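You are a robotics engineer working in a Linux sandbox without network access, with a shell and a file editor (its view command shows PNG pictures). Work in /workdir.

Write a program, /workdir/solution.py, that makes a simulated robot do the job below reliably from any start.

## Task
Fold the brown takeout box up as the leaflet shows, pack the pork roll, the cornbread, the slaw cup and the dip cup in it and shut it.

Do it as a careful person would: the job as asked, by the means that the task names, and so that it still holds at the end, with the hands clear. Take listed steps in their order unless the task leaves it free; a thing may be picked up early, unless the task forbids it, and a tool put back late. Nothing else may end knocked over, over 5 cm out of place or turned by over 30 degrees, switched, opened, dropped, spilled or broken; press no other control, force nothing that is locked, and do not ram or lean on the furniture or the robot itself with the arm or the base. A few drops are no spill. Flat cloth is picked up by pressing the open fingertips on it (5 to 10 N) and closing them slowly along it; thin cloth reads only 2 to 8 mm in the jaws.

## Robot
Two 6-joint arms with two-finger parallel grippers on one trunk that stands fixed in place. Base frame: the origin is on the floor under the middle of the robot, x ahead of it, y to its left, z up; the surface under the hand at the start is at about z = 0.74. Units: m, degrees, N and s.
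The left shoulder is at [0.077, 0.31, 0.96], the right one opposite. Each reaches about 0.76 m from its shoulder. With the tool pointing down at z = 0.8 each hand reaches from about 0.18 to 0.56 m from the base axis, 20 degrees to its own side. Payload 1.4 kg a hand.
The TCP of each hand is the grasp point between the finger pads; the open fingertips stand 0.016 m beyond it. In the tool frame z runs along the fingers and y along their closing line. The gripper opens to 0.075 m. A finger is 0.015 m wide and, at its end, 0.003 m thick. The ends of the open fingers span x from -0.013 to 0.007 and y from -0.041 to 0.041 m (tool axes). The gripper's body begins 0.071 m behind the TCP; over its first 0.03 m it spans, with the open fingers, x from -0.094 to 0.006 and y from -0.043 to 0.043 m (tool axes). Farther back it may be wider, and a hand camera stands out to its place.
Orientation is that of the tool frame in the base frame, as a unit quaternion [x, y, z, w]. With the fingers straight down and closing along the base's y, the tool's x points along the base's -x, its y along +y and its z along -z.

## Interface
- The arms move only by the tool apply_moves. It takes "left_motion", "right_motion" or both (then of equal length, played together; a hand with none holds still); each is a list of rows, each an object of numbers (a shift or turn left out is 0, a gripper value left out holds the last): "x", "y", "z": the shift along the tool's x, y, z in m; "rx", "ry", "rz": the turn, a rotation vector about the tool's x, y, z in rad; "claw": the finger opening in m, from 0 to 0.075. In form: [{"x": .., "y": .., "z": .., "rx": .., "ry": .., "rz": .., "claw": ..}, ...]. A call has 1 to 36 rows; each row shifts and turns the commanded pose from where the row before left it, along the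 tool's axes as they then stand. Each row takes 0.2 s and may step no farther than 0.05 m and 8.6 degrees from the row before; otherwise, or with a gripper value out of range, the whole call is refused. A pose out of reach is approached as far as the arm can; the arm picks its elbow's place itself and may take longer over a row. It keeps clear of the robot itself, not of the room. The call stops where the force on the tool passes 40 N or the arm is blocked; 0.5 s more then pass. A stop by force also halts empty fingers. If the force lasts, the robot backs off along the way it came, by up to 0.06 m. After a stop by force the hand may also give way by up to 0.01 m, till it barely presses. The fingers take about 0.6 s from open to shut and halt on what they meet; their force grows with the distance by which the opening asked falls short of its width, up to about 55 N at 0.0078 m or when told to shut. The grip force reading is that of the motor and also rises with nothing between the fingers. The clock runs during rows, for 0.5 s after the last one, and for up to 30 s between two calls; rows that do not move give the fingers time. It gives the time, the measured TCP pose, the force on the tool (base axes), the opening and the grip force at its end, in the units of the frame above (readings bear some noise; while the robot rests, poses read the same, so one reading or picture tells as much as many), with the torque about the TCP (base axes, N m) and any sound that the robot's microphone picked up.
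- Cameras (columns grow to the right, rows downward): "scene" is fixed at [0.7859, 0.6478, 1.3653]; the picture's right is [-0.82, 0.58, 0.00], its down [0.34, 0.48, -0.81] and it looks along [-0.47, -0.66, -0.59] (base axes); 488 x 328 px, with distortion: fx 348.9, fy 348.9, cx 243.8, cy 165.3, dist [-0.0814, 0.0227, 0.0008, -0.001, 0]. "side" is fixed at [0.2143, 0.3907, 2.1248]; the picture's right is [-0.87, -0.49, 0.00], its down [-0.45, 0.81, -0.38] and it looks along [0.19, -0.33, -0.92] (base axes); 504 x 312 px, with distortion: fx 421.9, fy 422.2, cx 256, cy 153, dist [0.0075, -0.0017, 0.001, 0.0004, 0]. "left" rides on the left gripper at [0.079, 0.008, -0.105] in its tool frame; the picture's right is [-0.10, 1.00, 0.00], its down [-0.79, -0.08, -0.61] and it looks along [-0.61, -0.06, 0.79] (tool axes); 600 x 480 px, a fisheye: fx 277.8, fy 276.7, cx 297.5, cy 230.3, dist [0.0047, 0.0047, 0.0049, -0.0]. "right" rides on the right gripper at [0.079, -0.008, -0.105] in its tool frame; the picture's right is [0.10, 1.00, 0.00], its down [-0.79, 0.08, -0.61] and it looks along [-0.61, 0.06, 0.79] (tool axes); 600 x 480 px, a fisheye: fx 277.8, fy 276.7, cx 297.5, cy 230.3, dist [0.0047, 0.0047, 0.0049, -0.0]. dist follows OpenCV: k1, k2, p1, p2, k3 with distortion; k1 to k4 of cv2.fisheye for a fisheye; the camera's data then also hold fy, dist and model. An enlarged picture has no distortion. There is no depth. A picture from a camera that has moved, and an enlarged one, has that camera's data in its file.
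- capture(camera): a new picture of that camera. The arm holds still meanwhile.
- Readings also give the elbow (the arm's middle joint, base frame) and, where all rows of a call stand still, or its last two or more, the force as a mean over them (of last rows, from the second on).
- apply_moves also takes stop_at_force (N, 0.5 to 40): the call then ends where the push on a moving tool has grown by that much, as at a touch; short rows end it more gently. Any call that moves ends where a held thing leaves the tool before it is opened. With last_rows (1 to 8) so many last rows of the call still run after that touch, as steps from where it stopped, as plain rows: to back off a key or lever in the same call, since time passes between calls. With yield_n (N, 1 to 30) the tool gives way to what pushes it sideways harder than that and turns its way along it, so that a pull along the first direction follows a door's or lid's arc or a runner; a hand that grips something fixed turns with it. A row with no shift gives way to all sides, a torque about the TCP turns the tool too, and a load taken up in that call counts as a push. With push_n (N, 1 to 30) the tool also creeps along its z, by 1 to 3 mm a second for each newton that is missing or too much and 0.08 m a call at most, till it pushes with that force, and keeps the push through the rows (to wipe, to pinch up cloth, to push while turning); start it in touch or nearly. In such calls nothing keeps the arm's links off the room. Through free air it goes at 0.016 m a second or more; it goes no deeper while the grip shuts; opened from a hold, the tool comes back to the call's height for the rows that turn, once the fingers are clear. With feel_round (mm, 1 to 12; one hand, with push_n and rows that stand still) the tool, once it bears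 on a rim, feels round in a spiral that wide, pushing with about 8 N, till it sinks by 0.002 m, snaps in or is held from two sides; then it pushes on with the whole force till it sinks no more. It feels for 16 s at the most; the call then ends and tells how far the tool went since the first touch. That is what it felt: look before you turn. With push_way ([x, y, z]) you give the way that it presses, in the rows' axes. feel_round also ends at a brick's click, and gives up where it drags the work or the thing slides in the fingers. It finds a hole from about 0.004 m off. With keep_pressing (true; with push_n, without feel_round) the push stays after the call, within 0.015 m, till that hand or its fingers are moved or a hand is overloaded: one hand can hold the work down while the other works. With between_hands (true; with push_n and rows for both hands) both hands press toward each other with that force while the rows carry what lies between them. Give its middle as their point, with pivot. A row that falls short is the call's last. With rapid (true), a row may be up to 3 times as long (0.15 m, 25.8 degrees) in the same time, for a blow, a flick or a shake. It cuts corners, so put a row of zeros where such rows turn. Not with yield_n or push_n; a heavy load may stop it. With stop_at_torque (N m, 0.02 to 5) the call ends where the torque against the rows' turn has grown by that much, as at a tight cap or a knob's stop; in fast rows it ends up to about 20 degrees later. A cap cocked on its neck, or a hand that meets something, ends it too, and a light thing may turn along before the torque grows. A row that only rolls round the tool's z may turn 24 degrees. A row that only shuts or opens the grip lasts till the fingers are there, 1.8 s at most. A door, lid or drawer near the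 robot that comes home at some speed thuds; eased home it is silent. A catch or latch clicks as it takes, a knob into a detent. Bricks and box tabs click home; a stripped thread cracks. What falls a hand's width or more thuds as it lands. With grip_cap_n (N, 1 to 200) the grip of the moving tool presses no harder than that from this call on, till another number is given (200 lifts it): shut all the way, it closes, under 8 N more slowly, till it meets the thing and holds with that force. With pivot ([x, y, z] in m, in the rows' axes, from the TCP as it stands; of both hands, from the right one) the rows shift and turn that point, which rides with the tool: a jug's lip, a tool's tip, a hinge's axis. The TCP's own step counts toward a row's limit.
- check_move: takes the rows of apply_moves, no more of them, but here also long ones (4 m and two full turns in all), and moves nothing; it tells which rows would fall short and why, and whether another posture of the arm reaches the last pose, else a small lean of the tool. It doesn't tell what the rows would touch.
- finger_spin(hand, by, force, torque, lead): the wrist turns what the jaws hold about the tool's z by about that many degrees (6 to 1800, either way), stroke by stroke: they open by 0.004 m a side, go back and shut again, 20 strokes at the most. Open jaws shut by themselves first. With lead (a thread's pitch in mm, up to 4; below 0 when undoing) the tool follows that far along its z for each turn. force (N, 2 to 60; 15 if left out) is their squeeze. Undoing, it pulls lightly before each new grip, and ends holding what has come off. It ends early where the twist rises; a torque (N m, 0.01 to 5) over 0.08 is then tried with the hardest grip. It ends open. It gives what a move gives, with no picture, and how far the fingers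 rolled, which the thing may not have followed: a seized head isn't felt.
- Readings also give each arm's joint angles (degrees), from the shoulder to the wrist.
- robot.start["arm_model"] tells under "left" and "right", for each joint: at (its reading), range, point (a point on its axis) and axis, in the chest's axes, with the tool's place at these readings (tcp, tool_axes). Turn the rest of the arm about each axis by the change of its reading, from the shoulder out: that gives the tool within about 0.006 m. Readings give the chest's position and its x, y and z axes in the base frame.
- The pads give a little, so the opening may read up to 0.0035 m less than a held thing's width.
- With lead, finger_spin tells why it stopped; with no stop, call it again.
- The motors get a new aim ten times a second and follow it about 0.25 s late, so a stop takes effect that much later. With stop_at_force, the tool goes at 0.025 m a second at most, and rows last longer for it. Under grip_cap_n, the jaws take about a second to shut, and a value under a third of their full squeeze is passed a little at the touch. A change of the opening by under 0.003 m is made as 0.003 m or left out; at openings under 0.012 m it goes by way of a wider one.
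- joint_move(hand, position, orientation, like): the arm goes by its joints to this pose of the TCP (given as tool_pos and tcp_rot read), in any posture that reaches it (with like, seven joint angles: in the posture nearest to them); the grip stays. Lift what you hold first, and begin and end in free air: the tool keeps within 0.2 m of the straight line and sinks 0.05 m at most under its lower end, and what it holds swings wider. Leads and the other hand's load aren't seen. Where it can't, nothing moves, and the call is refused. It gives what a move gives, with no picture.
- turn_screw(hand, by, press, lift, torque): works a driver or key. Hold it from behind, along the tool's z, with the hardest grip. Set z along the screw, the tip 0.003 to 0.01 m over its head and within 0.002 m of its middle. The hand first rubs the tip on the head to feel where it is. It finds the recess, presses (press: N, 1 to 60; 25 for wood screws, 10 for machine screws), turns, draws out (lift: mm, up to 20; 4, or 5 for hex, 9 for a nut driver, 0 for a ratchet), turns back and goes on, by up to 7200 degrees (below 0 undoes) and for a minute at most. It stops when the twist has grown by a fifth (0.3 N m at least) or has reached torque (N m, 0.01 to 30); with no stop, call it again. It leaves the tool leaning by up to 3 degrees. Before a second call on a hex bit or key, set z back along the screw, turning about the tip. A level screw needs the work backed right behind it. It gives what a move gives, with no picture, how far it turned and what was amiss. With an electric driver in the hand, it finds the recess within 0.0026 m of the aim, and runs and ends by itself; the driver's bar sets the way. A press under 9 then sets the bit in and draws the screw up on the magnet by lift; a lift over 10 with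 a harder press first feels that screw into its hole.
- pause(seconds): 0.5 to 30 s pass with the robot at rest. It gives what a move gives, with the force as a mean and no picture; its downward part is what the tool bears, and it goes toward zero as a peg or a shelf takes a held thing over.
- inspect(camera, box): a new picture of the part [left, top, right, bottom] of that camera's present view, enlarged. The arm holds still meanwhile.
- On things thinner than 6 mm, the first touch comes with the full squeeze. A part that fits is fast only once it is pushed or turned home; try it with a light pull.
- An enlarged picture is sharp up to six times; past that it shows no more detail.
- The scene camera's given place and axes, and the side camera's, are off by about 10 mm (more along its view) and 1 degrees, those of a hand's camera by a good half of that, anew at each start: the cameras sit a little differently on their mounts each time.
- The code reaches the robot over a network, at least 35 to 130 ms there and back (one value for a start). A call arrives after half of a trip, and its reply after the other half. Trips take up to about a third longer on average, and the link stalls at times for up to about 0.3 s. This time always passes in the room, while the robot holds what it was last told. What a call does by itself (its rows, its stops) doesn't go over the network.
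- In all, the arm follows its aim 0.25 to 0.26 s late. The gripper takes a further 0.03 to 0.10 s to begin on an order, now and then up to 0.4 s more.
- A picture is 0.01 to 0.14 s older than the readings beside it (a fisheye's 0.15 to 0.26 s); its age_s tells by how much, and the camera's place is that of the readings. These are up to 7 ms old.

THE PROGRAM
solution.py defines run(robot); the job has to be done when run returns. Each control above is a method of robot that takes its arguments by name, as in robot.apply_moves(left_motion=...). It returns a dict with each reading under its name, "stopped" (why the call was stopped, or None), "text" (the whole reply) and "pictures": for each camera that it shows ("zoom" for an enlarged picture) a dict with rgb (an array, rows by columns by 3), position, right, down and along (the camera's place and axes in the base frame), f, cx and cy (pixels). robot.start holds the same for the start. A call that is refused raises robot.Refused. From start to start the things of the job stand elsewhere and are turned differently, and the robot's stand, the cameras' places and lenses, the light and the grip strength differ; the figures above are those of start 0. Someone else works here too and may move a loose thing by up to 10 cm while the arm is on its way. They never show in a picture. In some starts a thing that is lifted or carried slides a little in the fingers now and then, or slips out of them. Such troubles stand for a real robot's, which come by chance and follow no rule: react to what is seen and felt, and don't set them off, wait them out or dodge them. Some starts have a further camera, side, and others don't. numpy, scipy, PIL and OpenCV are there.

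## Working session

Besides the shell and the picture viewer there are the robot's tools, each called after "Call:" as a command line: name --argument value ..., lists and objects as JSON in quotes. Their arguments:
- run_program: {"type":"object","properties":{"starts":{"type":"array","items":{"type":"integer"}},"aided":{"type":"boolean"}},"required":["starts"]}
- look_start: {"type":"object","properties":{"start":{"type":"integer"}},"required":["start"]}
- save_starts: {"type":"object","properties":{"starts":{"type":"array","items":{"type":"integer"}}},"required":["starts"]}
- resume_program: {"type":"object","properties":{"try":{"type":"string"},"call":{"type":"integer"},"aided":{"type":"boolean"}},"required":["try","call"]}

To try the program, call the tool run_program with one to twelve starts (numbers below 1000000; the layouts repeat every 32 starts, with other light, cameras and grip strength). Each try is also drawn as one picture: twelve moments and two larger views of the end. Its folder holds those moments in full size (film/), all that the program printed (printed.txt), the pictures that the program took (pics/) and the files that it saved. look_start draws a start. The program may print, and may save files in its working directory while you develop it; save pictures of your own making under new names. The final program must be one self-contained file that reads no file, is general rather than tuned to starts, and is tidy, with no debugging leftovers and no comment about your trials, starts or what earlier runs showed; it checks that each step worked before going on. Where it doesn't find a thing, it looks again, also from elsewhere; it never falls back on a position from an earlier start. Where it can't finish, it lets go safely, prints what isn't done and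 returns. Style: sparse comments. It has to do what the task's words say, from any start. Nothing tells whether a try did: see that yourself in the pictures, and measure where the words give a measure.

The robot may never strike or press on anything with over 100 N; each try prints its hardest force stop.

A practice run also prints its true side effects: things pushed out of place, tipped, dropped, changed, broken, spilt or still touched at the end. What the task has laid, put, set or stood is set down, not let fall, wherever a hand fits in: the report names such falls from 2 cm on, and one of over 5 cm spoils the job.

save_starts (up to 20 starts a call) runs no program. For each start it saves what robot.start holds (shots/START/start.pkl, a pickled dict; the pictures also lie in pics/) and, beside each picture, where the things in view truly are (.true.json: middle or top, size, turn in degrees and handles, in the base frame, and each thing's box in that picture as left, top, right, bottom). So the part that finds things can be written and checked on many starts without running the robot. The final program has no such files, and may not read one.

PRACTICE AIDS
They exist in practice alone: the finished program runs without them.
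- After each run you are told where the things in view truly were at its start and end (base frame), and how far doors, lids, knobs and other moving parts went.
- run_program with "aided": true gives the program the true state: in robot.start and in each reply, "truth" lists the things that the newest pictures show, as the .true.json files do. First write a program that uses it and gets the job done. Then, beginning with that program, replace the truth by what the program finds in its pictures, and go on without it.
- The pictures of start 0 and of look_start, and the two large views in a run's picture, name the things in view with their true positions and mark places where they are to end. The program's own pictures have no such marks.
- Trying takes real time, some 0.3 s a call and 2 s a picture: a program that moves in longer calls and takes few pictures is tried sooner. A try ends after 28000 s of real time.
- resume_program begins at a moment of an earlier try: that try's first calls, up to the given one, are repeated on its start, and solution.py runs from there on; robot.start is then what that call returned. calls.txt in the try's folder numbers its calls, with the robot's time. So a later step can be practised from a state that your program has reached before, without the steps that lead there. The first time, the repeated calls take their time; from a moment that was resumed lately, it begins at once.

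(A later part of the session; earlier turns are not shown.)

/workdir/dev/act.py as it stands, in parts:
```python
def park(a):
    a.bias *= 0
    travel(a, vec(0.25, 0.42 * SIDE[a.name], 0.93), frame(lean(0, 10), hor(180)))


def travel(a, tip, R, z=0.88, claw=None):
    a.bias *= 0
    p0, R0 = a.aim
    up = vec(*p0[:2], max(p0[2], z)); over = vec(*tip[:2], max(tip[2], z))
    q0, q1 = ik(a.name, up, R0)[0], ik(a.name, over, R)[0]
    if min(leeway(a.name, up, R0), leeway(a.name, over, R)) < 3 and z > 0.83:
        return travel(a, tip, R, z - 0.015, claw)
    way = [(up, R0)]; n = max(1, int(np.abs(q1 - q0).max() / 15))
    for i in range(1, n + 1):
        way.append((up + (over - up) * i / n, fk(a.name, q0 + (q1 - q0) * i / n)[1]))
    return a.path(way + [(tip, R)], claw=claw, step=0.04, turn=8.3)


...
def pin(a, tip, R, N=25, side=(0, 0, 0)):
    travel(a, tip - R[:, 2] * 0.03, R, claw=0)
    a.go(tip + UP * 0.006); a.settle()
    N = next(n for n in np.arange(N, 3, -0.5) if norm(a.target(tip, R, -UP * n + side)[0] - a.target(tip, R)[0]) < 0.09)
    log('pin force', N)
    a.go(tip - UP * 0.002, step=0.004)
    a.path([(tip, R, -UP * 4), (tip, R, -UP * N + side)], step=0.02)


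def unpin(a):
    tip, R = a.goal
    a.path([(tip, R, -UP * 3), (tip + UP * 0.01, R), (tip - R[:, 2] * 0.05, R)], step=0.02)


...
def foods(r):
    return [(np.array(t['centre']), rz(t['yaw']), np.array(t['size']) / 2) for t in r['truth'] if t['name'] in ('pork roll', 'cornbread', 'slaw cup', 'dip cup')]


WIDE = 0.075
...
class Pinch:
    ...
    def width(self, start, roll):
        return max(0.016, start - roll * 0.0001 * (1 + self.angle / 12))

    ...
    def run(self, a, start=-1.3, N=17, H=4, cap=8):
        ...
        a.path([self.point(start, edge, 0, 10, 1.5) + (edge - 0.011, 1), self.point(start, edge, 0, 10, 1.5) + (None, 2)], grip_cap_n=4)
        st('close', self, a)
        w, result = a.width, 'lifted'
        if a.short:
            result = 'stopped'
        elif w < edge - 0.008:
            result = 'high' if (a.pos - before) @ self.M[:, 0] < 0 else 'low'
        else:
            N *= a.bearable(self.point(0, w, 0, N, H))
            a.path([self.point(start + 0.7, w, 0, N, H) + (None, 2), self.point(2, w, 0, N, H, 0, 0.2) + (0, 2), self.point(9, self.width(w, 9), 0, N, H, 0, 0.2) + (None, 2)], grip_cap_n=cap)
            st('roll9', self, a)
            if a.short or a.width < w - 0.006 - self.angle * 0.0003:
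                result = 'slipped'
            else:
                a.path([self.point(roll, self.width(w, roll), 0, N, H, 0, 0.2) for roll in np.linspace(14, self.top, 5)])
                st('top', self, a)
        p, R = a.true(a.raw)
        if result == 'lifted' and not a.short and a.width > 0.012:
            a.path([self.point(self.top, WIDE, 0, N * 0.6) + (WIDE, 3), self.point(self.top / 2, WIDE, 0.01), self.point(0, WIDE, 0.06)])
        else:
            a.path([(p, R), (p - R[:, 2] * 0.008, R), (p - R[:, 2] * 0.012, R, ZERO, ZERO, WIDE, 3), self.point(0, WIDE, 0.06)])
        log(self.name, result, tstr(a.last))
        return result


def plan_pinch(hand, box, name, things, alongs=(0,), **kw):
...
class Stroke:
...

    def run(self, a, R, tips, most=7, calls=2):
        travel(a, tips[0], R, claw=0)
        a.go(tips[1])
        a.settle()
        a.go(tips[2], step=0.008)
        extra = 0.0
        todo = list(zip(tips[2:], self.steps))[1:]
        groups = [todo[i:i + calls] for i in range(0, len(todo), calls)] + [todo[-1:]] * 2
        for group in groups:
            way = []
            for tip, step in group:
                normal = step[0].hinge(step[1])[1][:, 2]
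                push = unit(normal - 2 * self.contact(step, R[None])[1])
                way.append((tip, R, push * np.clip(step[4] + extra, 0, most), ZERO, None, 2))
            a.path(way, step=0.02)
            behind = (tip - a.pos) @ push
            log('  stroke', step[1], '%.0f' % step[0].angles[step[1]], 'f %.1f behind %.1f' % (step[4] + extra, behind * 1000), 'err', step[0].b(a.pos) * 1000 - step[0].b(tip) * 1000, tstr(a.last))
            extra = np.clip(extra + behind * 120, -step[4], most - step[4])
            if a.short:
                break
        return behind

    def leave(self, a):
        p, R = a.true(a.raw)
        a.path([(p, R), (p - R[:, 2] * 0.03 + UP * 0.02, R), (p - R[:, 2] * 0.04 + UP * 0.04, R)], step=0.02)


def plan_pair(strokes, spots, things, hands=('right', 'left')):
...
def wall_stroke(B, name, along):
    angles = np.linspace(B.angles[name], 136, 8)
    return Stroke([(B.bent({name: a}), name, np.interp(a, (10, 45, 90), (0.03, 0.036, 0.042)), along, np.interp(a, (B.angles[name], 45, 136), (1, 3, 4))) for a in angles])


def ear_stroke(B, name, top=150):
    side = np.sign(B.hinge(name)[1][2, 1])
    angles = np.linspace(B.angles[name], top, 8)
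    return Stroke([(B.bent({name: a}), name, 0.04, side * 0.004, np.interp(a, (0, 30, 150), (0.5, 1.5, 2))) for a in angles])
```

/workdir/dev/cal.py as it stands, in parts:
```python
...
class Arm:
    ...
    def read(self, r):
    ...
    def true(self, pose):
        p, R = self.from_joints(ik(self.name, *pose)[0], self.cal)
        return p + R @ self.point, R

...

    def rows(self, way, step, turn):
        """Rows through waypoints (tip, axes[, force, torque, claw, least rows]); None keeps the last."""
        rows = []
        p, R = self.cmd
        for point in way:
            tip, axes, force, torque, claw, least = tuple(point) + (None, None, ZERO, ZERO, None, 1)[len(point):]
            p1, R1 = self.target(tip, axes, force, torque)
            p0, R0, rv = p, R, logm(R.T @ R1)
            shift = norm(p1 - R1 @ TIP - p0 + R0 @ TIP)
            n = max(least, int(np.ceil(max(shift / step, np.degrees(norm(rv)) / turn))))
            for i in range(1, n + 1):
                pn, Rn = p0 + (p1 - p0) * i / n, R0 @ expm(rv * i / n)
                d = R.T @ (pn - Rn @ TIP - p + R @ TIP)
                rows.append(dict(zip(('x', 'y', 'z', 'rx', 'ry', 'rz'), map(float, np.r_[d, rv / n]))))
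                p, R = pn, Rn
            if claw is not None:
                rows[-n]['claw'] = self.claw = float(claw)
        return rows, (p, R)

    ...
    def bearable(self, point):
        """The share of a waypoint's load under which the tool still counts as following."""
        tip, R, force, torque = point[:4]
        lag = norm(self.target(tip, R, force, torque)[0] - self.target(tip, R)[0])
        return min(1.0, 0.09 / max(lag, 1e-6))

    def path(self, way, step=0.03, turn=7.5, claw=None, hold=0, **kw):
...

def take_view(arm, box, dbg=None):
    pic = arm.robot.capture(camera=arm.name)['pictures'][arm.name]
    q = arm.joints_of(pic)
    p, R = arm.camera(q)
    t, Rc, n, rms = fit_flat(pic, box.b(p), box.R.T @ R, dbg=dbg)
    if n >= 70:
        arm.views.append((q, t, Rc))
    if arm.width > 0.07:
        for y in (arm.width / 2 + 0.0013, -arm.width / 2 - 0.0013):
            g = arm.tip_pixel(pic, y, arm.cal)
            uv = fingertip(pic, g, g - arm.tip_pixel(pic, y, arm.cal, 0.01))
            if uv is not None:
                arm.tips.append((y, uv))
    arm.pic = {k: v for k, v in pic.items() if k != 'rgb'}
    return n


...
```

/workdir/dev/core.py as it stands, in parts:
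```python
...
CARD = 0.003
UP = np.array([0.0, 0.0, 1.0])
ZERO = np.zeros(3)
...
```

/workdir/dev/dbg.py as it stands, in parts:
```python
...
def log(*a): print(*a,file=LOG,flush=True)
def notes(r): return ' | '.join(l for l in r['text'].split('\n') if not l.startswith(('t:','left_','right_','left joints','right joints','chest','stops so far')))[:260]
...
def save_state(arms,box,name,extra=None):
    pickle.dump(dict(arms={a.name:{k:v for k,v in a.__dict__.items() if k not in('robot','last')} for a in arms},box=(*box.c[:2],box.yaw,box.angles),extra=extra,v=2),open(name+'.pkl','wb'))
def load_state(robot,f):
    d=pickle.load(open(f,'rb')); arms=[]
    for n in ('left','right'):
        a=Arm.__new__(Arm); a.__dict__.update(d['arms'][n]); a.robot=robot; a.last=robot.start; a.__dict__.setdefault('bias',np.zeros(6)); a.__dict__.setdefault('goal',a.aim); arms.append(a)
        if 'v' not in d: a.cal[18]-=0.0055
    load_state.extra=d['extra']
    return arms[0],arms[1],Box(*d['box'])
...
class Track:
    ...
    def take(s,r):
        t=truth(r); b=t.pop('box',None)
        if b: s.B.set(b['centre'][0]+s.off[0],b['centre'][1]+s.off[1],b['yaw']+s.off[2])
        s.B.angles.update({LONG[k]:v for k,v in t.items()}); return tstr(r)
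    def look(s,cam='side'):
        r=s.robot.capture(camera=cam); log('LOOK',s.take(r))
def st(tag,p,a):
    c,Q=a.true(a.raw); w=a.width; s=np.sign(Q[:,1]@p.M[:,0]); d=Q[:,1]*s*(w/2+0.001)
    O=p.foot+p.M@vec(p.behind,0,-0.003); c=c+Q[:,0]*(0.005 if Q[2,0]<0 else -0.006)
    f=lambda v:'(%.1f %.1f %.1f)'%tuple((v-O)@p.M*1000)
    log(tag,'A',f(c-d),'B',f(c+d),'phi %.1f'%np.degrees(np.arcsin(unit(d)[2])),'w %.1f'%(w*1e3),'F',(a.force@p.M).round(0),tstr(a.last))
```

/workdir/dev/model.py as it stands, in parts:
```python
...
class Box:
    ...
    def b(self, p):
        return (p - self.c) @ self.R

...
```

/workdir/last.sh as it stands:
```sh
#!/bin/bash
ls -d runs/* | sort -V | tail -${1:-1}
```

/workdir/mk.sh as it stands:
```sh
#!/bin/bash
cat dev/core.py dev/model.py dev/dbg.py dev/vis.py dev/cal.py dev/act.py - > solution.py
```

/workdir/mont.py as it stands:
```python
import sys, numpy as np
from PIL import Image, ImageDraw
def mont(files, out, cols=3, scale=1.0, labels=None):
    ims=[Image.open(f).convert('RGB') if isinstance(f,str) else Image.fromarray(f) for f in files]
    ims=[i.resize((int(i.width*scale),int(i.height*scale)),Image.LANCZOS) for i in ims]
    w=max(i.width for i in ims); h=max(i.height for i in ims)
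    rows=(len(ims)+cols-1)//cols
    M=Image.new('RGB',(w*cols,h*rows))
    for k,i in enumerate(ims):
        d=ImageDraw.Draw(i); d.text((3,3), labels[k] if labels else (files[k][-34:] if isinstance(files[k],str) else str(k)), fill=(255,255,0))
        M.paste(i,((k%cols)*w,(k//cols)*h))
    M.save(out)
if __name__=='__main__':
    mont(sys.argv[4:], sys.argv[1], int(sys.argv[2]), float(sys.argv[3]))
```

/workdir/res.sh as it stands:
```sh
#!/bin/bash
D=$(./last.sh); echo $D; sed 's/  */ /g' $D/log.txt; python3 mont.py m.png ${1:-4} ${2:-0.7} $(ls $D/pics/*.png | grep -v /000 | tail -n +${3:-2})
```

```bash
cd /workdir; ./res.sh 3 1 | cut -c1-260
```

```text
runs/036_start17
plan near score 0.95 -10 1 lee 17 room 24
press A (-15.3 1.2 2.6) B (61.7 1.4 1.5) phi -0.9 w 75.0 F [-1. -0. 12.] [412 -213 741 175 t0] 
close A (-14.6 0.7 3.2) B (53.5 0.8 1.2) phi -1.7 w 66.1 F [ 1. 1. 10.] [412 -213 741 176 t0] 
roll9 A (-13.2 0.2 3.1) B (50.2 0.4 12.8) phi 8.7 w 62.2 F [ 9. 0. 20.] [412 -213 741 176 t0] rs=13
top A (-16.4 -0.7 3.0) B (21.1 -0.3 30.1) phi 35.9 w 44.2 F [ 4. -0. 18.] [411 -213 741 176 t0] rs=9
near lifted [411 -213 741 176 t0] rs=9
plan near score 0.95 -10 1 lee 16 room 24
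press A (-17.4 -0.5 3.2) B (59.6 -0.1 1.9) phi -1.0 w 75.0 F [ 0. 1. 10.] [411 -213 741 176 t0] rs=9
close A (-16.8 -0.5 2.8) B (52.0 -0.3 0.9) phi -1.7 w 66.9 F [ 2. 0. 13.] [411 -212 741 176 t0] rs=9
roll9 A (-13.8 -1.1 3.0) B (47.9 -0.7 12.8) phi 9.0 w 60.5 F [ 8. 0. 19.] [412 -213 741 175 t0] rs=23
top A (-14.9 -1.4 2.8) B (29.0 -0.6 36.3) phi 37.3 w 53.2 F [ 8. 1. 19.] [414 -213 741 175 t0] rs=54
near lifted [414 -213 741 175 t0] rs=22
plan far score 1.00 0 1 lee 18 room 24
NOTE right right hand out of reach, approached as far as the arm can: row 31 (row 31: joint 4 at its end (1 is at the shoulder); short by 0.01 m and 6.0 degrees)
press A (-15.4 2.0 3.7) B (61.6 1.7 2.4) phi -1.0 w 75.0 F [-3. 1. 12.] [414 -213 741 175 t0] rs=22
close A (-14.6 3.5 3.7) B (54.9 3.6 2.1) phi -1.3 w 67.5 F [ 2. -0. 12.] [414 -213 741 175 t0] rs=22
roll9 A (-18.1 -8.5 2.5) B (47.9 -8.2 11.7) phi 8.0 w 64.7 F [ 4. -1. 19.] [414 -213 741 175 t0] ls=13 rs=22
NOTE right stopped in row 5 (right hand): the arm was blocked (hand on something outside); the commanded pose is now the measured one
top A (-9.0 -7.2 6.3) B (22.5 -7.1 30.6) phi 37.8 w 37.8 F [ 3. 1. -2.] [416 -213 741 175 t0] ls=2 rs=22
far lifted [409 -213 742 176 t0] ls=2 rs=22
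plan far score 1.00 0 1 lee 19 room 24
press A (-19.1 3.7 5.4) B (57.0 4.1 3.5) phi -1.4 w 74.2 F [-9. 1. 13.] [413 -212 742 175 t0] rs=22
close A (-10.8 4.5 3.7) B (53.4 4.9 3.3) phi -0.3 w 62.2 F [-2. 0. 11.] [413 -212 741 176 t0] rs=22
roll9 A (-13.3 -6.4 2.7) B (26.9 -6.0 8.3) phi 8.0 w 38.6 F [ 5. 1. 17.] [414 -212 741 176 t0] ls=2 rs=22
far slipped [413 -212 742 176 t0] ls=2 rs=22
plan far score 1.00 0 1 lee 18 room 24
press A (-14.7 3.3 3.6) B (62.3 3.0 3.1) phi -0.4 w 75.0 F [-3. 1. 10.] [413 -212 741 176 t0] ls=2 rs=22
close A (-14.6 3.8 3.7) B (54.6 3.8 2.5) phi -1.0 w 67.2 F [ 4. -0. 10.] [413 -212 741 176 t0] ls=2 rs=22
NOTE right stopped in row 6 (right hand): the force on the tool passed its limit at 40 N (the readings are from after the stop); the commanded pose is now the measured one
roll9 A (-18.3 -6.0 3.9) B (45.7 -6.1 13.1) phi 8.2 w 62.7 F [-1. -0. 1.] [412 -212 741 176 t0] ls=3 rs=22
far slipped [412 -212 741 176 t0] ls=3 rs=22
plan far score 1.00 0 1 lee 19 room 24
press A (-19.5 3.0 3.4) B (57.3 3.0 1.3) phi -1.6 w 74.8 F [-5. -0. 12.] [412 -212 741 176 t0] ls=3 rs=22
close A (-20.2 3.6 3.7) B (54.6 3.6 1.6) phi -1.6 w 72.8 F [ 4. 0. 13.] [413 -212 741 176 t0] ls=3 rs=22
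roll9 A (-24.0 -7.5 2.0) B (47.2 -7.2 11.1) phi 7.3 w 69.7 F [ 4. -0. 20.] [412 -212 741 176 t0] ls=14 rs=22
NOTE right stopped in row 5 (right hand): the arm was blocked (hand on something outside); the commanded pose is now the measured one
top A (-14.3 -5.6 6.1) B (13.3 -5.4 26.4) phi 36.4 w 32.2 F [ 3. 0. -1.] [414 -213 741 176 t0] ls=4 rs=22
far lifted [405 -212 741 176 t0] ls=4 rs=22
plan far score 1.00 0 1 lee 19 room 24
press A (-15.1 4.2 3.9) B (61.4 4.4 3.2) phi -0.5 w 74.5 F [-5. -1. 14.] [415 -209 742 175 t0] rs=22
close A (-11.4 5.6 3.7) B (56.7 6.1 3.4) phi -0.2 w 66.1 F [ 2. -0. 11.] [415 -209 741 175 t0] rs=22
roll9 A (-11.9 -6.2 3.0) B (30.6 -5.8 9.0) phi 8.0 w 40.9 F [ 4. 0. 18.] [416 -210 741 175 t0] ls=3 rs=22
far slipped [414 -209 741 176 t0] ls=3 rs=22
LOOK [414 -209 741 176 t0] ls=3 rs=22
pair 0.97 right near [ 16. 20. 1000. 93. 16.] z [-0.16, -0.07, -0.98] x [-0.24, 0.97, -0.03] q [ 29. 6. 157. 8. -2. -71.] | pin 0.72 [ 40. -65. 4.6] [31. 16. 41.] z [0.0, 0.5, -0.87] x [0.99, 0.14, 0.09] q [-43. 64. 65. 31. -23. -53.]
t 10.037063121795654
pin force 12.5
NOTE right right hand out of reach, approached as far as the arm can: row 19 (row 19: the arm would meet the robot's body; short by 0.006 m and 0.0 degrees)
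 stroke near 55 f 3.1 behind 4.5 err [ 4.2 0.6 -2.1] [418 -208 741 178 t0] ls=3 rs=39
 stroke near 87 f 4.0 behind 4.5 err [4.5 4.2 0.6] [425 -205 742 -179 t0] ls=4 rs=62
 stroke near 120 f 4.9 behind 2.7 err [0.1 2.2 5.2] [428 -203 741 -177 t0] ls=4 rs=90
 stroke near 136 f 5.4 behind 6.3 err [5.9 2.3 3.2] [428 -203 741 -177 t0] ls=4 rs=98
 stroke near 136 f 6.2 behind 4.6 err [4. 2.4 2.5] [428 -203 741 -177 t0] ls=4 rs=100
 stroke near 136 f 6.7 behind 4.0 err [3.2 2. 2.5] [428 -203 741 -177 t0] ls=4 rs=102
LOOK [428 -203 741 -177 t0] rs=54
```

```bash
cd /workdir; python3 - <<'E'
s=open('dev/cal.py').read()
s=s.replace('''    def rows(self, way, step, turn):
        """Rows through waypoints (tip, axes[, force, torque, claw, least rows]); None keeps the last."""
        rows = []
        p, R = self.cmd
        for point in way:
            tip, axes, force, torque, claw, least = tuple(point) + (None, None, ZERO, ZERO, None, 1)[len(point):]
''','''    def rows(self, way, step, turn, counts=None):
        """Rows through waypoints (tip, axes[, force, torque, claw, least rows]); None keeps the last."""
        rows, self.counts = [], []
        p, R = self.cmd
        for k, point in enumerate(way):
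            tip, axes, force, torque, claw, least = tuple(point) + (None, None, ZERO, ZERO, None, 1)[len(point):]
''').replace('''            for i in range(1, n + 1):
                pn, Rn''','''            n = n if counts is None else counts[k]
            self.counts.append(n)
            for i in range(1, n + 1):
                pn, Rn''')
s=s.replace('''def take_view(''','''def together(a, way_a, b, way_b, step=0.03, turn=7.5, **kw):
    """Both hands pass their waypoints at the same moments."""
    pairs = (a, way_a), (b, way_b)
    for arm, way in pairs:
        arm.rows(way, step, turn)
    counts = np.maximum(a.counts, b.counts)
    (rows_a, end_a), (rows_b, end_b) = (arm.rows(way, step, turn, counts) for arm, way in pairs)
    a.goal, b.goal = way_a[-1][:2], way_b[-1][:2]
    for i in range(0, len(rows_a), 36):
        r = a.robot.apply_moves(**{a.name + '_motion': rows_a[i:i + 36], b.name + '_motion': rows_b[i:i + 36]}, **kw)
        a.read(r)
        b.read(r)
        if notes(r): log('NOTE', notes(r))
        a.short = b.short = bool(r['stopped']) or 'out of reach' in r['text']
        if a.short:
            a.cmd, b.cmd = a.raw, b.raw
            return False
    a.cmd, b.cmd = end_a, end_b
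    return True


def take_view(''')
open('dev/cal.py','w').write(s)
s=open('dev/act.py').read()
i=s.index('            N *= a.bearable'); j=s.index('        log(self.name, result')
s=s[:i]+'''            k = a.bearable(self.point(9, w, 0, N, H, 0, 0.2))
            a.path([self.point(start + 0.7, w, 0, N, H) + (None, 2), self.point(2, w, 0, N, H, 0, 0.2) + (0, 2), self.point(9, self.width(w, 9), 0, N * k, H, 0, 0.2) + (None, 2)], grip_cap_n=cap)
            st('roll9', self, a)
            if a.short or a.width < w - 0.008 - self.angle * 0.0003:
                result = 'stopped' if a.short else 'high'
            else:
                w = a.width + 0.001
                way = [self.point(roll, self.width(w, roll), 0, N, H, 0, 0.2) for roll in np.linspace(14, self.top, 5)]
                a.path(way + way[-1:] + [self.point(self.top, WIDE, 0, N * 0.6) + (WIDE, 3), self.point(self.top / 2, WIDE, 0.01), self.point(0, WIDE, 0.06)])
                result = 'stopped' if a.short else result
        if result != 'lifted':
            p, R = a.true(a.raw)
            a.path([(p, R), (p - R[:, 2] * 0.008, R), (p - R[:, 2] * 0.012, R, ZERO, ZERO, WIDE, 3), self.point(0, WIDE, 0.06)])
'''+s[j:]
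s=s.replace('''    def run(self, a, R, tips, most=7, calls=2):
        travel(a, tips[0], R, claw=0)
''','''    def run(self, a, R, tips, h, most=7, calls=2):
        travel(a, tips[0], R, claw=0)
        spot, grip = h.goal
        anchor, counter = h.pos, np.zeros(3)
''').replace('''            way = []
            for tip, step in group:''','''            way, hold = [], []
            moved = (h.pos - anchor) * [1, 1, 0]
            counter -= moved * 60
            for tip, step in group:''').replace('''                way.append((tip, R, push * np.clip(step[4] + extra, 0, most), ZERO, None, 2))
            a.path(way, step=0.02)
            behind = (tip - a.pos) @ push
''','''                force = push * np.clip(step[4] + extra, 0, most)
                way.append((tip + moved, R, force, ZERO, None, 2))
                hold.append((spot, grip, counter - force * [1, 1, 0] - UP * h.load))
            together(a, way, h, hold, step=0.02)
            moved = (h.pos - anchor) * [1, 1, 0]
            behind = (tip + moved - a.pos) @ push
''').replace("step[0].b(tip) * 1000, tstr","step[0].b(tip) * 1000, 'pin', moved @ step[0].R * 1000, tstr")
s=s.replace('''    def leave(self, a):
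        p, R = a.true(a.raw)
        a.path([(p, R), (p - R[:, 2] * 0.03 + UP * 0.02, R), (p - R[:, 2] * 0.04 + UP * 0.04, R)], step=0.02)
''','''    def leave(self, a, h):
        p, R = a.true(a.raw)
        hold = [(*h.goal, -UP * h.load)] * 3
        together(a, [(p, R), (p - R[:, 2] * 0.03 + UP * 0.02, R), (p - R[:, 2] * 0.04 + UP * 0.04, R)], h, hold, step=0.02)
''').replace("    log('pin force', N)\n","    log('pin force', N)\n    a.load = N\n").replace("< 0.09)\n    log('pin","< 0.085)\n    log('pin")
open('dev/act.py','w').write(s)
E
cat >> dev/act.py <<'E'


def do_stroke(A, T, strokes, spots, things, hands=('right', 'left'), pic=None, pause=0):
    t0 = time.time()
    total, hand, stroke, R, tips, p, info = plan_pair(strokes, spots, things, hands)
    log('t %.0f' % (time.time() - t0))
    a, h = A[hand], A['left' if hand == 'right' else 'right']
    pin(h, p[1], p[2], 18)
    stroke.run(a, R, tips, h)
    if pause: a.robot.pause(seconds=pause)
    if pic: a.robot.capture(camera=pic)
    stroke.leave(a, h); park(a); unpin(h); park(h); T.look()
E
./mk.sh <<'E'
def run(robot):
    L,R,B=load_state(robot,'/workdir/runs/025_start17/cal.pkl'); A={'left':L,'right':R}
    T=Track(robot,B,[B.c[0]-0.412,B.c[1]+0.213,B.yaw-175]); r=robot.capture(camera='side'); things=foods(r)
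    for name in ('near','far'):
        start=-1.7
        for k in range(5):
            p=plan_pinch('right',B,name,things,top=38)
            res=p.run(R,start); start+={'high':-0.9,'low':0.9}.get(res,0)
            T.take(R.last)
            if B.angles[name]>14: break
    park(R); T.look()
    save_state([L,R],B,'s1',(things,T.off))
    for name in ('near','far'):
        spots=[B.w(x,y,CARD) for x in (-0.04,0,0.04) for y in (-0.065,0)]
        do_stroke(A,T,[wall_stroke(B,name,s) for s in (-0.04,0.04)],spots,things,pic='scene',pause=30 if name=='far' else 0)
    save_state([L,R],B,'s2',(things,T.off))
E
```

```text
(no output)
```

Call:
resume_program --try "025_start17" --call 41 --aided true

```text
start 17: the program ran to its end; ended at 299 s after 91 calls; force stops 0; side effects: none; picture: runs/037_start17/film.png
truly, at the start (base frame, m): brown takeout box middle [0.412, -0.213, 0.741], turned 175.0 degrees; pork roll middle [0.495, 0.037, 0.759], turned -2.0 degrees; brown takeout box inside top [0.412, -0.215, 0.743], turned 175.0 degrees; cornbread middle [0.349, 0.072, 0.757], turned 54.0 degrees; slaw cup middle [0.577, 0.185, 0.76], turned -172.0 degrees; dip cup middle [0.459, 0.211, 0.756], turned 15.0 degrees; brown takeout box right side middle [0.285, -0.203, 0.741], turned to 0.0 degrees (shut 90.0, open 0.0); brown takeout box right front ear middle [0.294, -0.086, 0.741], turned to -0.0 degrees (shut 90.0, open 0.0); brown takeout box front wall middle [0.422, -0.095, 0.741], turned to -0.0 degrees (shut 90.0, open 0.0); brown takeout box wall top middle [0.424, -0.066, 0.741], turned to -0.0 degrees (shut 90.0, open 0.0); brown takeout box right back ear middle [0.275, -0.32, 0.741], turned to 0.0 degrees (shut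 90.0, open 0.0); brown takeout box inner wall middle [0.426, -0.036, 0.741], turned to -0.0 degrees (shut 90.0, open 0.0); brown takeout box back wall middle [0.403, -0.331, 0.741], turned to -0.0 degrees (shut 90.0, open 0.0); brown takeout box left side middle [0.54, -0.223, 0.741], turned to 0.0 degrees (shut 90.0, open 0.0); brown takeout box left front ear middle [0.549, -0.106, 0.741], turned to -0.0 degrees (shut 90.0, open 0.0); brown takeout box right lid wing middle [0.276, -0.438, 0.741], turned to 0.0 degrees (shut 90.0, open 0.0)
truly, at the end (base frame, m): brown takeout box middle [0.397, -0.217, 0.742], turned 174.0 degrees; pork roll middle [0.495, 0.037, 0.759], turned -2.0 degrees; brown takeout box inside top [0.397, -0.219, 0.743], turned 174.0 degrees; cornbread middle [0.349, 0.072, 0.757], turned 54.0 degrees; slaw cup middle [0.577, 0.185, 0.76], turned -172.0 degrees; dip cup middle [0.459, 0.211, 0.756], turned 15.0 degrees; brown takeout box right lid wing middle [0.255, -0.438, 0.742], turned to 0.0 degrees (shut 90.0, open 0.0); brown takeout box right back ear middle [0.276, -0.323, 0.767], turned to -1.1 degrees (shut 90.0, open 0.0); brown takeout box lid middle [0.372, -0.447, 0.741], turned to 0.0 degrees (shut 90.0, open 0.0); brown takeout box back wall middle [0.384, -0.335, 0.742], turned to -0.0 degrees (shut 90.0, open 0.0); brown takeout box lid flap middle [0.361, -0.555, 0.742], turned to 0.0 degrees (shut 90.0, open 0.0); brown takeout box right side middle [0.289, -0.206, 0.767], turned to 74.3 degrees (shut 90.0, open 0.0); brown takeout box left back ear middle [0.49, -0.346, 0.768], turned to -1.1 degrees (shut 90.0, open 0.0); brown takeout box left lid wing middle [0.489, -0.463, 0.742], turned to 0.0 degrees (shut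 90.0, open 0.0); brown takeout box left side middle [0.502, -0.229, 0.768], turned to 81.0 degrees (shut 90.0, open 0.0); brown takeout box right front ear middle [0.301, -0.089, 0.767], turned to -1.1 degrees (shut 90.0, open 0.0)
truly, parts that move: brown takeout box right side turns from 90 (shut) to 0 (open) degrees: 0 at the start, 0 to 134.9 on the way, 74.3 at the end; brown takeout box right front ear turns from 90 (shut) to 0 (open) degrees: -0 at the start, -1.2 to -0 on the way, -1.1 at the end; brown takeout box front wall turns from 90 (shut) to 0 (open) degrees: -0 at the start, -0 to 0.3 on the way, 0.1 at the end; brown takeout box wall top turns from 90 (shut) to 0 (open) degrees: -0 at the start, -0.1 to -0 on the way, -0.1 at the end; brown takeout box right back ear turns from 90 (shut) to 0 (open) degrees: 0 at the start, -1.2 to 0 on the way, -1.1 at the end; brown takeout box inner wall turns from 90 (shut) to 0 (open) degrees: -0 at the start, -0 to -0 on the way, -0 at the end; brown takeout box back wall turns from 90 (shut) to 0 (open) degrees: -0 at the start, -0 to 0.1 on the way, -0 at the end; brown takeout box left side turns from 90 (shut) to 0 (open) degrees: 0 at the start, -0.1 to 136.2 on the way, 81 at the end
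```

```bash
cd /workdir; ./res.sh 3 1 | cut -c1-260
```

```text
runs/037_start17
plan near score 0.95 -10 1 lee 17 room 24
press A (-16.3 0.0 2.9) B (60.7 0.2 1.0) phi -1.4 w 75.0 F [ 0. 1. 13.] [412 -213 741 175 t0] 
close A (-16.6 0.2 3.1) B (57.1 0.1 1.0) phi -1.6 w 71.7 F [ 3. 2. 15.] [412 -213 741 175 t0] 
roll9 A (-16.7 -0.8 2.8) B (51.3 -0.7 12.0) phi 7.7 w 66.6 F [ 8. 0. 21.] [411 -213 741 176 t0] rs=12
near lifted [411 -213 741 176 t0] rs=18
plan far score 1.00 0 1 lee 19 room 24
NOTE right right hand out of reach, approached as far as the arm can: row 31 (row 31: joint 4 at its end (1 is at the shoulder); short by 0.01 m and 6.0 degrees)
press A (-13.6 3.1 3.6) B (63.4 2.8 2.3) phi -1.0 w 75.0 F [-1. -1. 11.] [411 -213 741 176 t0] rs=18
close A (-11.8 3.6 3.8) B (54.9 3.4 2.4) phi -1.2 w 64.7 F [ 2. -0. 11.] [411 -213 741 176 t0] rs=18
roll9 A (-14.1 2.8 3.1) B (35.4 2.9 9.5) phi 7.4 w 47.9 F [ 3. -1. 20.] [413 -213 741 175 t0] rs=18
far high [411 -213 741 176 t0] rs=18
plan far score 1.00 0 1 lee 19 room 24
press A (-17.4 2.9 3.6) B (59.3 2.9 0.6) phi -2.2 w 74.8 F [-3. -1. 12.] [411 -213 741 176 t0] rs=18
close A (-15.8 2.9 3.9) B (55.5 2.9 1.1) phi -2.2 w 69.4 F [ 2. 0. 11.] [411 -213 741 176 t0] rs=18
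roll9 A (-20.4 -7.4 2.8) B (47.2 -6.9 12.8) phi 8.4 w 66.4 F [ 6. -1. 16.] [411 -213 741 176 t0] ls=15 rs=18
far lifted [407 -214 741 176 t0] ls=3 rs=18
plan far score 1.00 0 1 lee 20 room 24
press A (-15.6 3.7 3.7) B (61.4 3.8 0.8) phi -2.2 w 75.0 F [-6. -0. 11.] [407 -214 741 176 t0] ls=3 rs=18
close A (-15.7 4.3 3.9) B (55.2 4.6 0.9) phi -2.5 w 68.9 F [ 2. -1. 11.] [408 -214 741 176 t0] ls=3 rs=18
roll9 A (-18.8 -6.9 2.7) B (48.4 -6.4 11.5) phi 7.5 w 65.8 F [ 4. -2. 20.] [407 -215 741 176 t0] ls=14 rs=18
far lifted [405 -215 741 176 t0] ls=7 rs=18
plan far score 1.00 0 1 lee 20 room 24
press A (-15.6 3.8 3.6) B (61.2 3.4 0.5) phi -2.3 w 74.8 F [-8. -1. 11.] [405 -215 741 176 t0] ls=7 rs=18
close A (-13.8 -7.4 3.7) B (55.7 -7.4 0.9) phi -2.3 w 67.5 F [ 3. 1. 12.] [406 -215 741 176 t0] ls=7 rs=18
roll9 A (-17.1 -6.6 2.6) B (48.3 -6.0 12.2) phi 8.3 w 64.1 F [ 5. -1. 19.] [406 -215 741 176 t0] ls=21 rs=18
far lifted [401 -216 741 176 t0] ls=18 rs=18
LOOK [401 -216 741 176 t0] ls=18 rs=18
pair 0.93 left near [ 60. 24. 1000. 69. 16.] z [-0.16, 0.62, -0.77] x [0.1, -0.76, -0.64] q [-65. 43. 106. -8. -9. 16.] | pin 0.90 [0. 0. 4.6] [47. 34. 53.] z [0.1, -0.33, -0.94] x [0.69, 0.7, -0.17] q [ 8. 43. 98. 41. 20. -36.]
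t 34
pin force 18.0
NOTE left left hand out of reach, approached as far as the arm can: row 22 (row 22: the arm would meet the robot's body; short by 0.016 m and 0.0 degrees)
 stroke near 52 f 3.1 behind 11.7 err [ 10.6 3.3 -12.7] pin [ 1.4 -0.4 0. ] [401 -216 741 176 t0] ls=18 rs=23
 stroke near 85 f 4.8 behind 26.9 err [ 28.5 2.4 -12.8] pin [ 1.9 -0.3 0. ] [401 -216 741 176 t0] ls=18 rs=39
 stroke near 119 f 7.4 behind -5.5 err [-2.6 2.2 -0.7] pin [3.3 0.2 0. ] [401 -216 741 176 t0] ls=18 rs=116
 stroke near 136 f 6.9 behind -4.4 err [-2.3 2.4 -2.3] pin [1.7 0.2 0. ] [401 -216 741 176 t0] ls=18 rs=134
 stroke near 136 f 6.4 behind -4.5 err [-2.5 2.6 -2.4] pin [1.5 0.2 0. ] [401 -216 741 176 t0] ls=18 rbe=-1 rfe=-1 rs=135
 stroke near 136 f 5.8 behind -4.1 err [-2.5 2.7 -2.1] pin [ 1.3 -0. 0. ] [401 -216 741 176 t0] ls=18 rbe=-1 rfe=-1 rs=135
LOOK [401 -216 741 176 t0] ls=18 rbe=-1 rfe=-1 rs=74
pair 0.67 right far [ 14. 23. 1000. 52. 19.] z [-0.02, -0.64, -0.77] x [-0.06, 0.77, -0.64] q [ -6. 63. 61. 56. 40. -96.] | pin 0.77 [ 40. -65. 5.1] [17. 36. 53.] z [-0.32, 0.13, -0.94] x [0.87, -0.35, -0.34] q [-56. 67. 52. 45. 10. -30.]
t 6
pin force 14.0
NOTE right right hand out of reach, approached as far as the arm can: row 16 (row 16: joint 4 at its end (1 is at the shoulder); short by 0.008 m and 2.0 degrees)
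 stroke far 52 f 3.1 behind 10.5 err [-10.6 -1.1 -6.7] pin [-1.3 -1.7 0. ] [401 -216 741 176 t0] ls=37 rfe=-1 rs=74
 stroke far 86 f 4.7 behind 9.9 err [-11.6 0.2 -0.2] pin [-1.7 -2.1 0. ] [399 -216 741 175 t0] ls=70 rfe=-1 rs=74
 stroke far 119 f 6.3 behind -12.7 err [ 7.2 -0.7 -9.6] pin [-2. -2. 0.] [399 -216 741 175 t0] lbe=-2 lfe=-2 ls=136 rfe=-1 rs=74
 stroke far 136 f 4.9 behind -1.9 err [-2.6 -0.7 -4.1] pin [-1.1 -1.4 0. ] [399 -216 741 175 t0] lbe=-3 lfe=-3 ls=136 rfe=-1 rs=74
 stroke far 136 f 4.7 behind -1.8 err [-2.6 -0.6 -4.1] pin [-1. -1.2 0. ] [399 -216 741 175 t0] lbe=-3 lfe=-3 ls=136 rfe=-1 rs=74
 stroke far 136 f 4.5 behind -2.0 err [-2.5 -0.5 -4.2] pin [-0.9 -1.1 0. ] [399 -216 741 175 t0] lbe=-3 lfe=-3 ls=136 rfe=-1 rs=74
LOOK [397 -217 742 174 t0] lbe=-1 ls=81 rbe=-1 rfe=-1 rs=74
```

```bash
cd /workdir
./mk.sh <<'E'
def run(robot):
    L,R,B=load_state(robot,'/workdir/runs/037_start17/s2.pkl'); A={'left':L,'right':R}
    things,off=load_state.extra; T=Track(robot,B,off)
    for name in ('near front ear','far front ear','near back ear','far back ear'):
        spots=[B.w(x,y,CARD) for x in (-0.05,0,0.05) for y in (-0.05,0.03)]
        do_stroke(A,T,[ear_stroke(B,name,145)],spots,things,pic='scene')
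    save_state([L,R],B,'s3',(things,T.off))
E
```

```text
(no output)
```

Call:
resume_program --try "037_start17" --call 91 --aided true

```text
start 17: the program ran to its end; ended at 404 s after 100 calls; force stops 1, the hardest at 40 N; side effects: none; picture: runs/038_start17/film.png
truly, at the start (base frame, m): brown takeout box middle [0.412, -0.213, 0.741], turned 175.0 degrees; pork roll middle [0.495, 0.037, 0.759], turned -2.0 degrees; brown takeout box inside top [0.412, -0.215, 0.743], turned 175.0 degrees; cornbread middle [0.349, 0.072, 0.757], turned 54.0 degrees; slaw cup middle [0.577, 0.185, 0.76], turned -172.0 degrees; dip cup middle [0.459, 0.211, 0.756], turned 15.0 degrees; brown takeout box right side middle [0.285, -0.203, 0.741], turned to 0.0 degrees (shut 90.0, open 0.0); brown takeout box right front ear middle [0.294, -0.086, 0.741], turned to -0.0 degrees (shut 90.0, open 0.0); brown takeout box front wall middle [0.422, -0.095, 0.741], turned to -0.0 degrees (shut 90.0, open 0.0); brown takeout box wall top middle [0.424, -0.066, 0.741], turned to -0.0 degrees (shut 90.0, open 0.0); brown takeout box right back ear middle [0.275, -0.32, 0.741], turned to 0.0 degrees (shut 90.0, open 0.0); brown takeout box inner wall middle [0.426, -0.036, 0.741], turned to -0.0 degrees (shut 90.0, open 0.0); brown takeout box back wall middle [0.403, -0.331, 0.741], turned to -0.0 degrees (shut 90.0, open 0.0); brown takeout box left side middle [0.54, -0.223, 0.741], turned to 0.0 degrees (shut 90.0, open 0.0); brown takeout box left front ear middle [0.549, -0.106, 0.741], turned to -0.0 degrees (shut 90.0, open 0.0); brown takeout box right lid wing middle [0.276, -0.438, 0.741], turned to 0.0 degrees (shut 90.0, open 0.0)
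truly, at the end (base frame, m): brown takeout box middle [0.387, -0.195, 0.741], turned 175.0 degrees; pork roll middle [0.495, 0.038, 0.759], turned -3.0 degrees; brown takeout box inside top [0.387, -0.197, 0.743], turned 175.0 degrees; cornbread middle [0.349, 0.072, 0.757], turned 54.0 degrees; slaw cup middle [0.577, 0.185, 0.76], turned -172.0 degrees; dip cup middle [0.459, 0.211, 0.756], turned 15.0 degrees; brown takeout box right lid wing middle [0.249, -0.419, 0.742], turned to 0.0 degrees (shut 90.0, open 0.0); brown takeout box right back ear middle [0.251, -0.301, 0.75], turned to 1.2 degrees (shut 90.0, open 0.0); brown takeout box lid middle [0.367, -0.425, 0.742], turned to -0.0 degrees (shut 90.0, open 0.0); brown takeout box lid flap middle [0.358, -0.533, 0.742], turned to 0.0 degrees (shut 90.0, open 0.0); brown takeout box back wall middle [0.377, -0.313, 0.742], turned to 0.0 degrees (shut 90.0, open 0.0); brown takeout box right side middle [0.26, -0.184, 0.75], turned to 18.0 degrees (shut 90.0, open 0.0); brown takeout box left lid wing middle [0.484, -0.439, 0.742], turned to 0.0 degrees (shut 90.0, open 0.0); brown takeout box left back ear middle [0.497, -0.297, 0.777], turned to 82.5 degrees (shut 90.0, open 0.0); brown takeout box left side middle [0.513, -0.206, 0.749], turned to 16.4 degrees (shut 90.0, open 0.0); brown takeout box right front ear middle [0.27, -0.067, 0.75], turned to -0.1 degrees (shut 90.0, open 0.0)
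truly, parts that move: brown takeout box right side turns from 90 (shut) to 0 (open) degrees: 0 at the start, 0 to 18.1 on the way, 18 at the end; brown takeout box right front ear turns from 90 (shut) to 0 (open) degrees: -0 at the start, -0.1 to -0 on the way, -0.1 at the end; brown takeout box front wall turns from 90 (shut) to 0 (open) degrees: -0 at the start, -0 to 0.3 on the way, 0.1 at the end; brown takeout box wall top turns from 90 (shut) to 0 (open) degrees: -0 at the start, -0.1 to -0 on the way, -0.1 at the end; brown takeout box right back ear turns from 90 (shut) to 0 (open) degrees: 0 at the start, 0 to 1.3 on the way, 1.2 at the end; brown takeout box inner wall turns from 90 (shut) to 0 (open) degrees: -0 at the start, -0 to -0 on the way, -0 at the end; brown takeout box back wall turns from 90 (shut) to 0 (open) degrees: -0 at the start, -0 to 0.1 on the way, 0 at the end; brown takeout box left side turns from 90 (shut) to 0 (open) degrees: 0 at the start, -0.1 to 32.1 on the way, 16.4 at the end
```

```bash
cd /workdir; ./res.sh 3 1 | cut -c1-260; ls runs/038*/pics
```

```text
runs/038_start17
pair 1.01 left near front ear [ 53. 20. 1000. 97. 9.] z [0.11, 0.63, -0.77] x [-0.38, -0.69, -0.62] q [-51. 33. 115. 6. -31. 61.] | pin 0.93 [50. 30. 3.8] [53. 36. 48.] z [-0.04, -0.17, -0.98] x [0.96, 0.28, -0.09] q [ 6. 30. 122. 24. 9. -5.]
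t 38
NOTE right stopped in row 5 (right hand): the force on the tool passed its limit at 40 N (the readings are from after the stop); the commanded pose is now the measured one
pin force 18.0
 stroke near front ear 41 f 1.5 behind -32.1 err [-19.9 21.1 32.7] pin [ 0.5 -1. 0. ] [392 -193 741 177 t0] ls=18 rs=18
 stroke near front ear 82 f 0.2 behind -16.0 err [-13.3 13.7 27.9] pin [ 0. -0.4 0. ] [392 -193 741 177 t0] ls=18 rs=18
 stroke near front ear 124 f 0.2 behind 0.1 err [-11. 12.3 28.1] pin [-0.5 0.4 0. ] [392 -193 741 177 t0] ls=18 rs=18
 stroke near front ear 145 f 0.3 behind 8.1 err [-12.4 13.5 28.9] pin [-0.2 -0.3 0. ] [392 -193 741 177 t0] ls=18 rs=18
 stroke near front ear 145 f 1.2 behind 3.8 err [-9.2 15.7 29. ] pin [-0.6 -0.7 0. ] [392 -193 741 177 t0] ls=18 rs=18
 stroke near front ear 145 f 1.7 behind 1.4 err [-7.6 17.6 29.8] pin [-0.4 -1.2 0. ] [392 -193 741 177 t0] ls=18 rs=18
LOOK [392 -193 741 177 t0] ls=18 rs=18
pair 0.82 right far front ear [ 18. 23. 1000. 67. 29.] z [-0.34, 0.03, -0.94] x [-0.23, 0.97, 0.12] q [ 33. 65. 59. 41. -13. -71.] | pin 0.71 [ 50. -50. 7.2] [46. 17. 40.] z [-0.76, 0.08, -0.64] x [0.35, -0.79, -0.51] q [-70. 58. 82. 11. 42. -2.]
t 7
pin force 12.5
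 stroke far front ear 42 f 1.5 behind -8.6 err [-16. 11.3 -1.9] pin [-2.2 -3.5 0. ] [392 -191 741 178 t0] lfe=21 ls=29 rs=18
 stroke far front ear 83 f 0.7 behind 8.1 err [-18.5 -9.8 2.5] pin [-1.4 -2.3 0. ] [392 -191 741 178 t0] lfe=50 ls=31 rs=18
 stroke far front ear 124 f 1.8 behind -17.7 err [-4.1 10.8 -9.8] pin [ 0. -3.4 0. ] [390 -193 741 177 t0] lfe=30 ls=20 rs=18
 stroke far front ear 145 f 0.1 behind -9.4 err [ 1.6 1.9 -9.7] pin [ 0.5 -1.8 0. ] [390 -193 741 177 t0] lfe=30 ls=20 rs=18
 stroke far front ear 145 f 0.0 behind -10.0 err [ 1.2 2.5 -9.9] pin [ 0.7 -1.7 0. ] [390 -193 741 177 t0] lfe=30 ls=20 rs=18
 stroke far front ear 145 f 0.0 behind -10.0 err [ 1.3 2.5 -9.9] pin [ 0.6 -1.7 0. ] [390 -193 741 177 t0] lfe=30 ls=20 rs=18
LOOK [390 -193 741 177 t0] ls=20 rs=18
pair 0.89 right near back ear [ 37. 23. 1000. 84. 26.] z [0.22, -0.27, -0.94] x [0.59, -0.73, 0.34] q [-23. 28. 135. 35. 10. 29.] | pin 0.79 [ 50. -50. 5.1] [18. 36. 43.] z [0.14, 0.31, -0.94] x [-0.39, -0.86, -0.34] q [-55. 66. 53. 52. -18. 60.]
t 8
NOTE left left hand out of reach, approached as far as the arm can: row 16 (row 16: joint 4 at its end (1 is at the shoulder); short by 0.016 m and 3.0 degrees)
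pin force 15.0
 stroke near back ear 41 f 1.5 behind -2.5 err [ 4. -2.4 -0.1] pin [-0.4 2. 0. ] [390 -193 741 177 t0] lfe=30 rbe=1 rs=18
 stroke near back ear 83 f 1.4 behind -0.3 err [ 3.3 1. -0.2] pin [-0.5 1.5 0. ] [390 -193 741 177 t0] lfe=30 rbe=1 rs=18
 stroke near back ear 124 f 1.5 behind -0.0 err [3.9 2.1 0.1] pin [-0.8 1.3 0. ] [390 -193 741 177 t0] lfe=30 ls=20 rbe=1 rs=18
 stroke near back ear 145 f 1.6 behind 4.0 err [-1.3 3.8 2.9] pin [-1. 0.8 0. ] [390 -193 741 177 t0] lfe=30 ls=20 rbe=1 rs=18
 stroke near back ear 145 f 2.1 behind 3.3 err [-0.3 3.1 2.9] pin [-0.7 1. 0. ] [390 -193 741 177 t0] lfe=30 ls=20 rbe=1 rs=18
 stroke near back ear 145 f 2.5 behind 3.0 err [-0.2 3. 2.8] pin [-1. 1.1 0. ] [390 -193 741 177 t0] lfe=30 ls=20 rbe=1 rs=18
LOOK [390 -193 741 177 t0] ls=20 rbe=1 rs=18
pair 0.88 right far back ear [ 26. 17. 1000. 74. 22.] z [-0.34, -0.69, -0.64] x [0.84, -0.53, 0.13] q [-21. 67. 68. 37. 49. 21.] | pin 0.79 [ 50. -50. 5.1] [18. 36. 71.] z [0.14, 0.31, -0.94] x [-0.39, -0.86, -0.34] q [-55. 66. 53. 52. -18. 60.]
t 12
pin force 15.0
 stroke far back ear 41 f 1.5 behind -0.3 err [-8.8 -2.1 -0.4] pin [2.2 2.5 0. ] [387 -195 741 175 t0] lbe=29 lfe=30 ls=32 rs=18
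 stroke far back ear 83 f 1.7 behind -1.5 err [ 6.3 0.5 -7.1] pin [1.6 2. 0. ] [387 -195 741 175 t0] lbe=93 ls=21 rs=18
 stroke far back ear 124 f 1.7 behind -4.1 err [ 6.6 1.5 -8.2] pin [2.1 2.2 0. ] [387 -195 741 175 t0] lbe=135 lfe=30 ls=19 rs=18
 stroke far back ear 145 f 1.3 behind 1.2 err [ 3.4 3.4 -1. ] pin [1.3 1. 0. ] [387 -195 741 175 t0] lbe=147 lfe=30 ls=16 rs=18
 stroke far back ear 145 f 1.4 behind 0.4 err [ 3.1 2.7 -0.7] pin [2. 1.6 0. ] [387 -195 741 175 t0] lbe=148 lfe=30 ls=16 rs=18
 stroke far back ear 145 f 1.5 behind 0.9 err [ 3.1 2.7 -0.8] pin [1.4 0.9 0. ] [387 -195 741 175 t0] lbe=148 lfe=30 ls=16 rs=18
LOOK [387 -195 741 175 t0] lbe=82 ls=16 rbe=1 rs=18
138_scene.json
138_scene.png
143_side.json
143_side.png
165_scene.json
165_scene.png
170_side.json
170_side.png
192_scene.json
192_scene.png
197_side.json
197_side.png
219_scene.json
219_scene.png
224_side.json
224_side.png
```

```bash
cd /workdir; tail -2 runs/037_start17/calls.txt | cut -c1-100; python3 - <<'E'
s=open('/workdir/res.sh').read()
open('/workdir/res.sh','w').write(s.replace('echo $D;','echo $D last call: $(tail -1 $D/calls.txt | cut -c1-30);'))
E
```

```text
131 299.2 s apply_moves
132 299.3 s capture
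```

Call:
resume_program --try "037_start17" --call 132 --aided true

```text
start 17: the program ran to its end; ended at 511 s after 97 calls; force stops 1, the hardest at 44 N; side effects: none; picture: runs/039_start17/film.png
truly, at the start (base frame, m): brown takeout box middle [0.412, -0.213, 0.741], turned 175.0 degrees; pork roll middle [0.495, 0.037, 0.759], turned -2.0 degrees; brown takeout box inside top [0.412, -0.215, 0.743], turned 175.0 degrees; cornbread middle [0.349, 0.072, 0.757], turned 54.0 degrees; slaw cup middle [0.577, 0.185, 0.76], turned -172.0 degrees; dip cup middle [0.459, 0.211, 0.756], turned 15.0 degrees; brown takeout box right side middle [0.285, -0.203, 0.741], turned to 0.0 degrees (shut 90.0, open 0.0); brown takeout box right front ear middle [0.294, -0.086, 0.741], turned to -0.0 degrees (shut 90.0, open 0.0); brown takeout box front wall middle [0.422, -0.095, 0.741], turned to -0.0 degrees (shut 90.0, open 0.0); brown takeout box wall top middle [0.424, -0.066, 0.741], turned to -0.0 degrees (shut 90.0, open 0.0); brown takeout box right back ear middle [0.275, -0.32, 0.741], turned to 0.0 degrees (shut 90.0, open 0.0); brown takeout box inner wall middle [0.426, -0.036, 0.741], turned to -0.0 degrees (shut 90.0, open 0.0); brown takeout box back wall middle [0.403, -0.331, 0.741], turned to -0.0 degrees (shut 90.0, open 0.0); brown takeout box left side middle [0.54, -0.223, 0.741], turned to 0.0 degrees (shut 90.0, open 0.0); brown takeout box left front ear middle [0.549, -0.106, 0.741], turned to -0.0 degrees (shut 90.0, open 0.0); brown takeout box right lid wing middle [0.276, -0.438, 0.741], turned to 0.0 degrees (shut 90.0, open 0.0)
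truly, at the end (base frame, m): brown takeout box middle [0.395, -0.221, 0.741], turned 174.0 degrees; pork roll middle [0.495, 0.037, 0.759], turned -2.0 degrees; brown takeout box inside top [0.395, -0.223, 0.743], turned 174.0 degrees; cornbread middle [0.349, 0.072, 0.757], turned 54.0 degrees; slaw cup middle [0.577, 0.185, 0.76], turned -172.0 degrees; dip cup middle [0.459, 0.211, 0.756], turned 15.0 degrees; brown takeout box right lid wing middle [0.253, -0.442, 0.742], turned to 0.0 degrees (shut 90.0, open 0.0); brown takeout box right back ear middle [0.299, -0.306, 0.778], turned to 77.9 degrees (shut 90.0, open 0.0); brown takeout box lid middle [0.371, -0.451, 0.742], turned to -0.0 degrees (shut 90.0, open 0.0); brown takeout box back wall middle [0.383, -0.338, 0.742], turned to 0.0 degrees (shut 90.0, open 0.0); brown takeout box right side middle [0.282, -0.209, 0.766], turned to 64.6 degrees (shut 90.0, open 0.0); brown takeout box lid flap middle [0.36, -0.559, 0.741], turned to -0.0 degrees (shut 90.0, open 0.0); brown takeout box left back ear middle [0.469, -0.323, 0.777], turned to 79.5 degrees (shut 90.0, open 0.0); brown takeout box left lid wing middle [0.488, -0.467, 0.742], turned to 0.0 degrees (shut 90.0, open 0.0); brown takeout box left side middle [0.505, -0.232, 0.766], turned to 68.7 degrees (shut 90.0, open 0.0); brown takeout box right front ear middle [0.301, -0.094, 0.768], turned to 13.6 degrees (shut 90.0, open 0.0)
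truly, parts that move: brown takeout box right side turns from 90 (shut) to 0 (open) degrees: 0 at the start, 0 to 134.9 on the way, 64.6 at the end; brown takeout box right front ear turns from 90 (shut) to 0 (open) degrees: -0 at the start, -1.2 to 31.6 on the way, 13.6 at the end; brown takeout box front wall turns from 90 (shut) to 0 (open) degrees: -0 at the start, -0.1 to 0.3 on the way, 0 at the end; brown takeout box wall top turns from 90 (shut) to 0 (open) degrees: -0 at the start, -0.1 to 0.1 on the way, 0.1 at the end; brown takeout box right back ear turns from 90 (shut) to 0 (open) degrees: 0 at the start, -1.2 to 141.3 on the way, 77.9 at the end; brown takeout box inner wall turns from 90 (shut) to 0 (open) degrees: -0 at the start, -0 to -0 on the way, -0 at the end; brown takeout box back wall turns from 90 (shut) to 0 (open) degrees: -0 at the start, -0 to 0.1 on the way, 0 at the end; brown takeout box left side turns from 90 (shut) to 0 (open) degrees: 0 at the start, 0 to 136.2 on the way, 68.7 at the end
```

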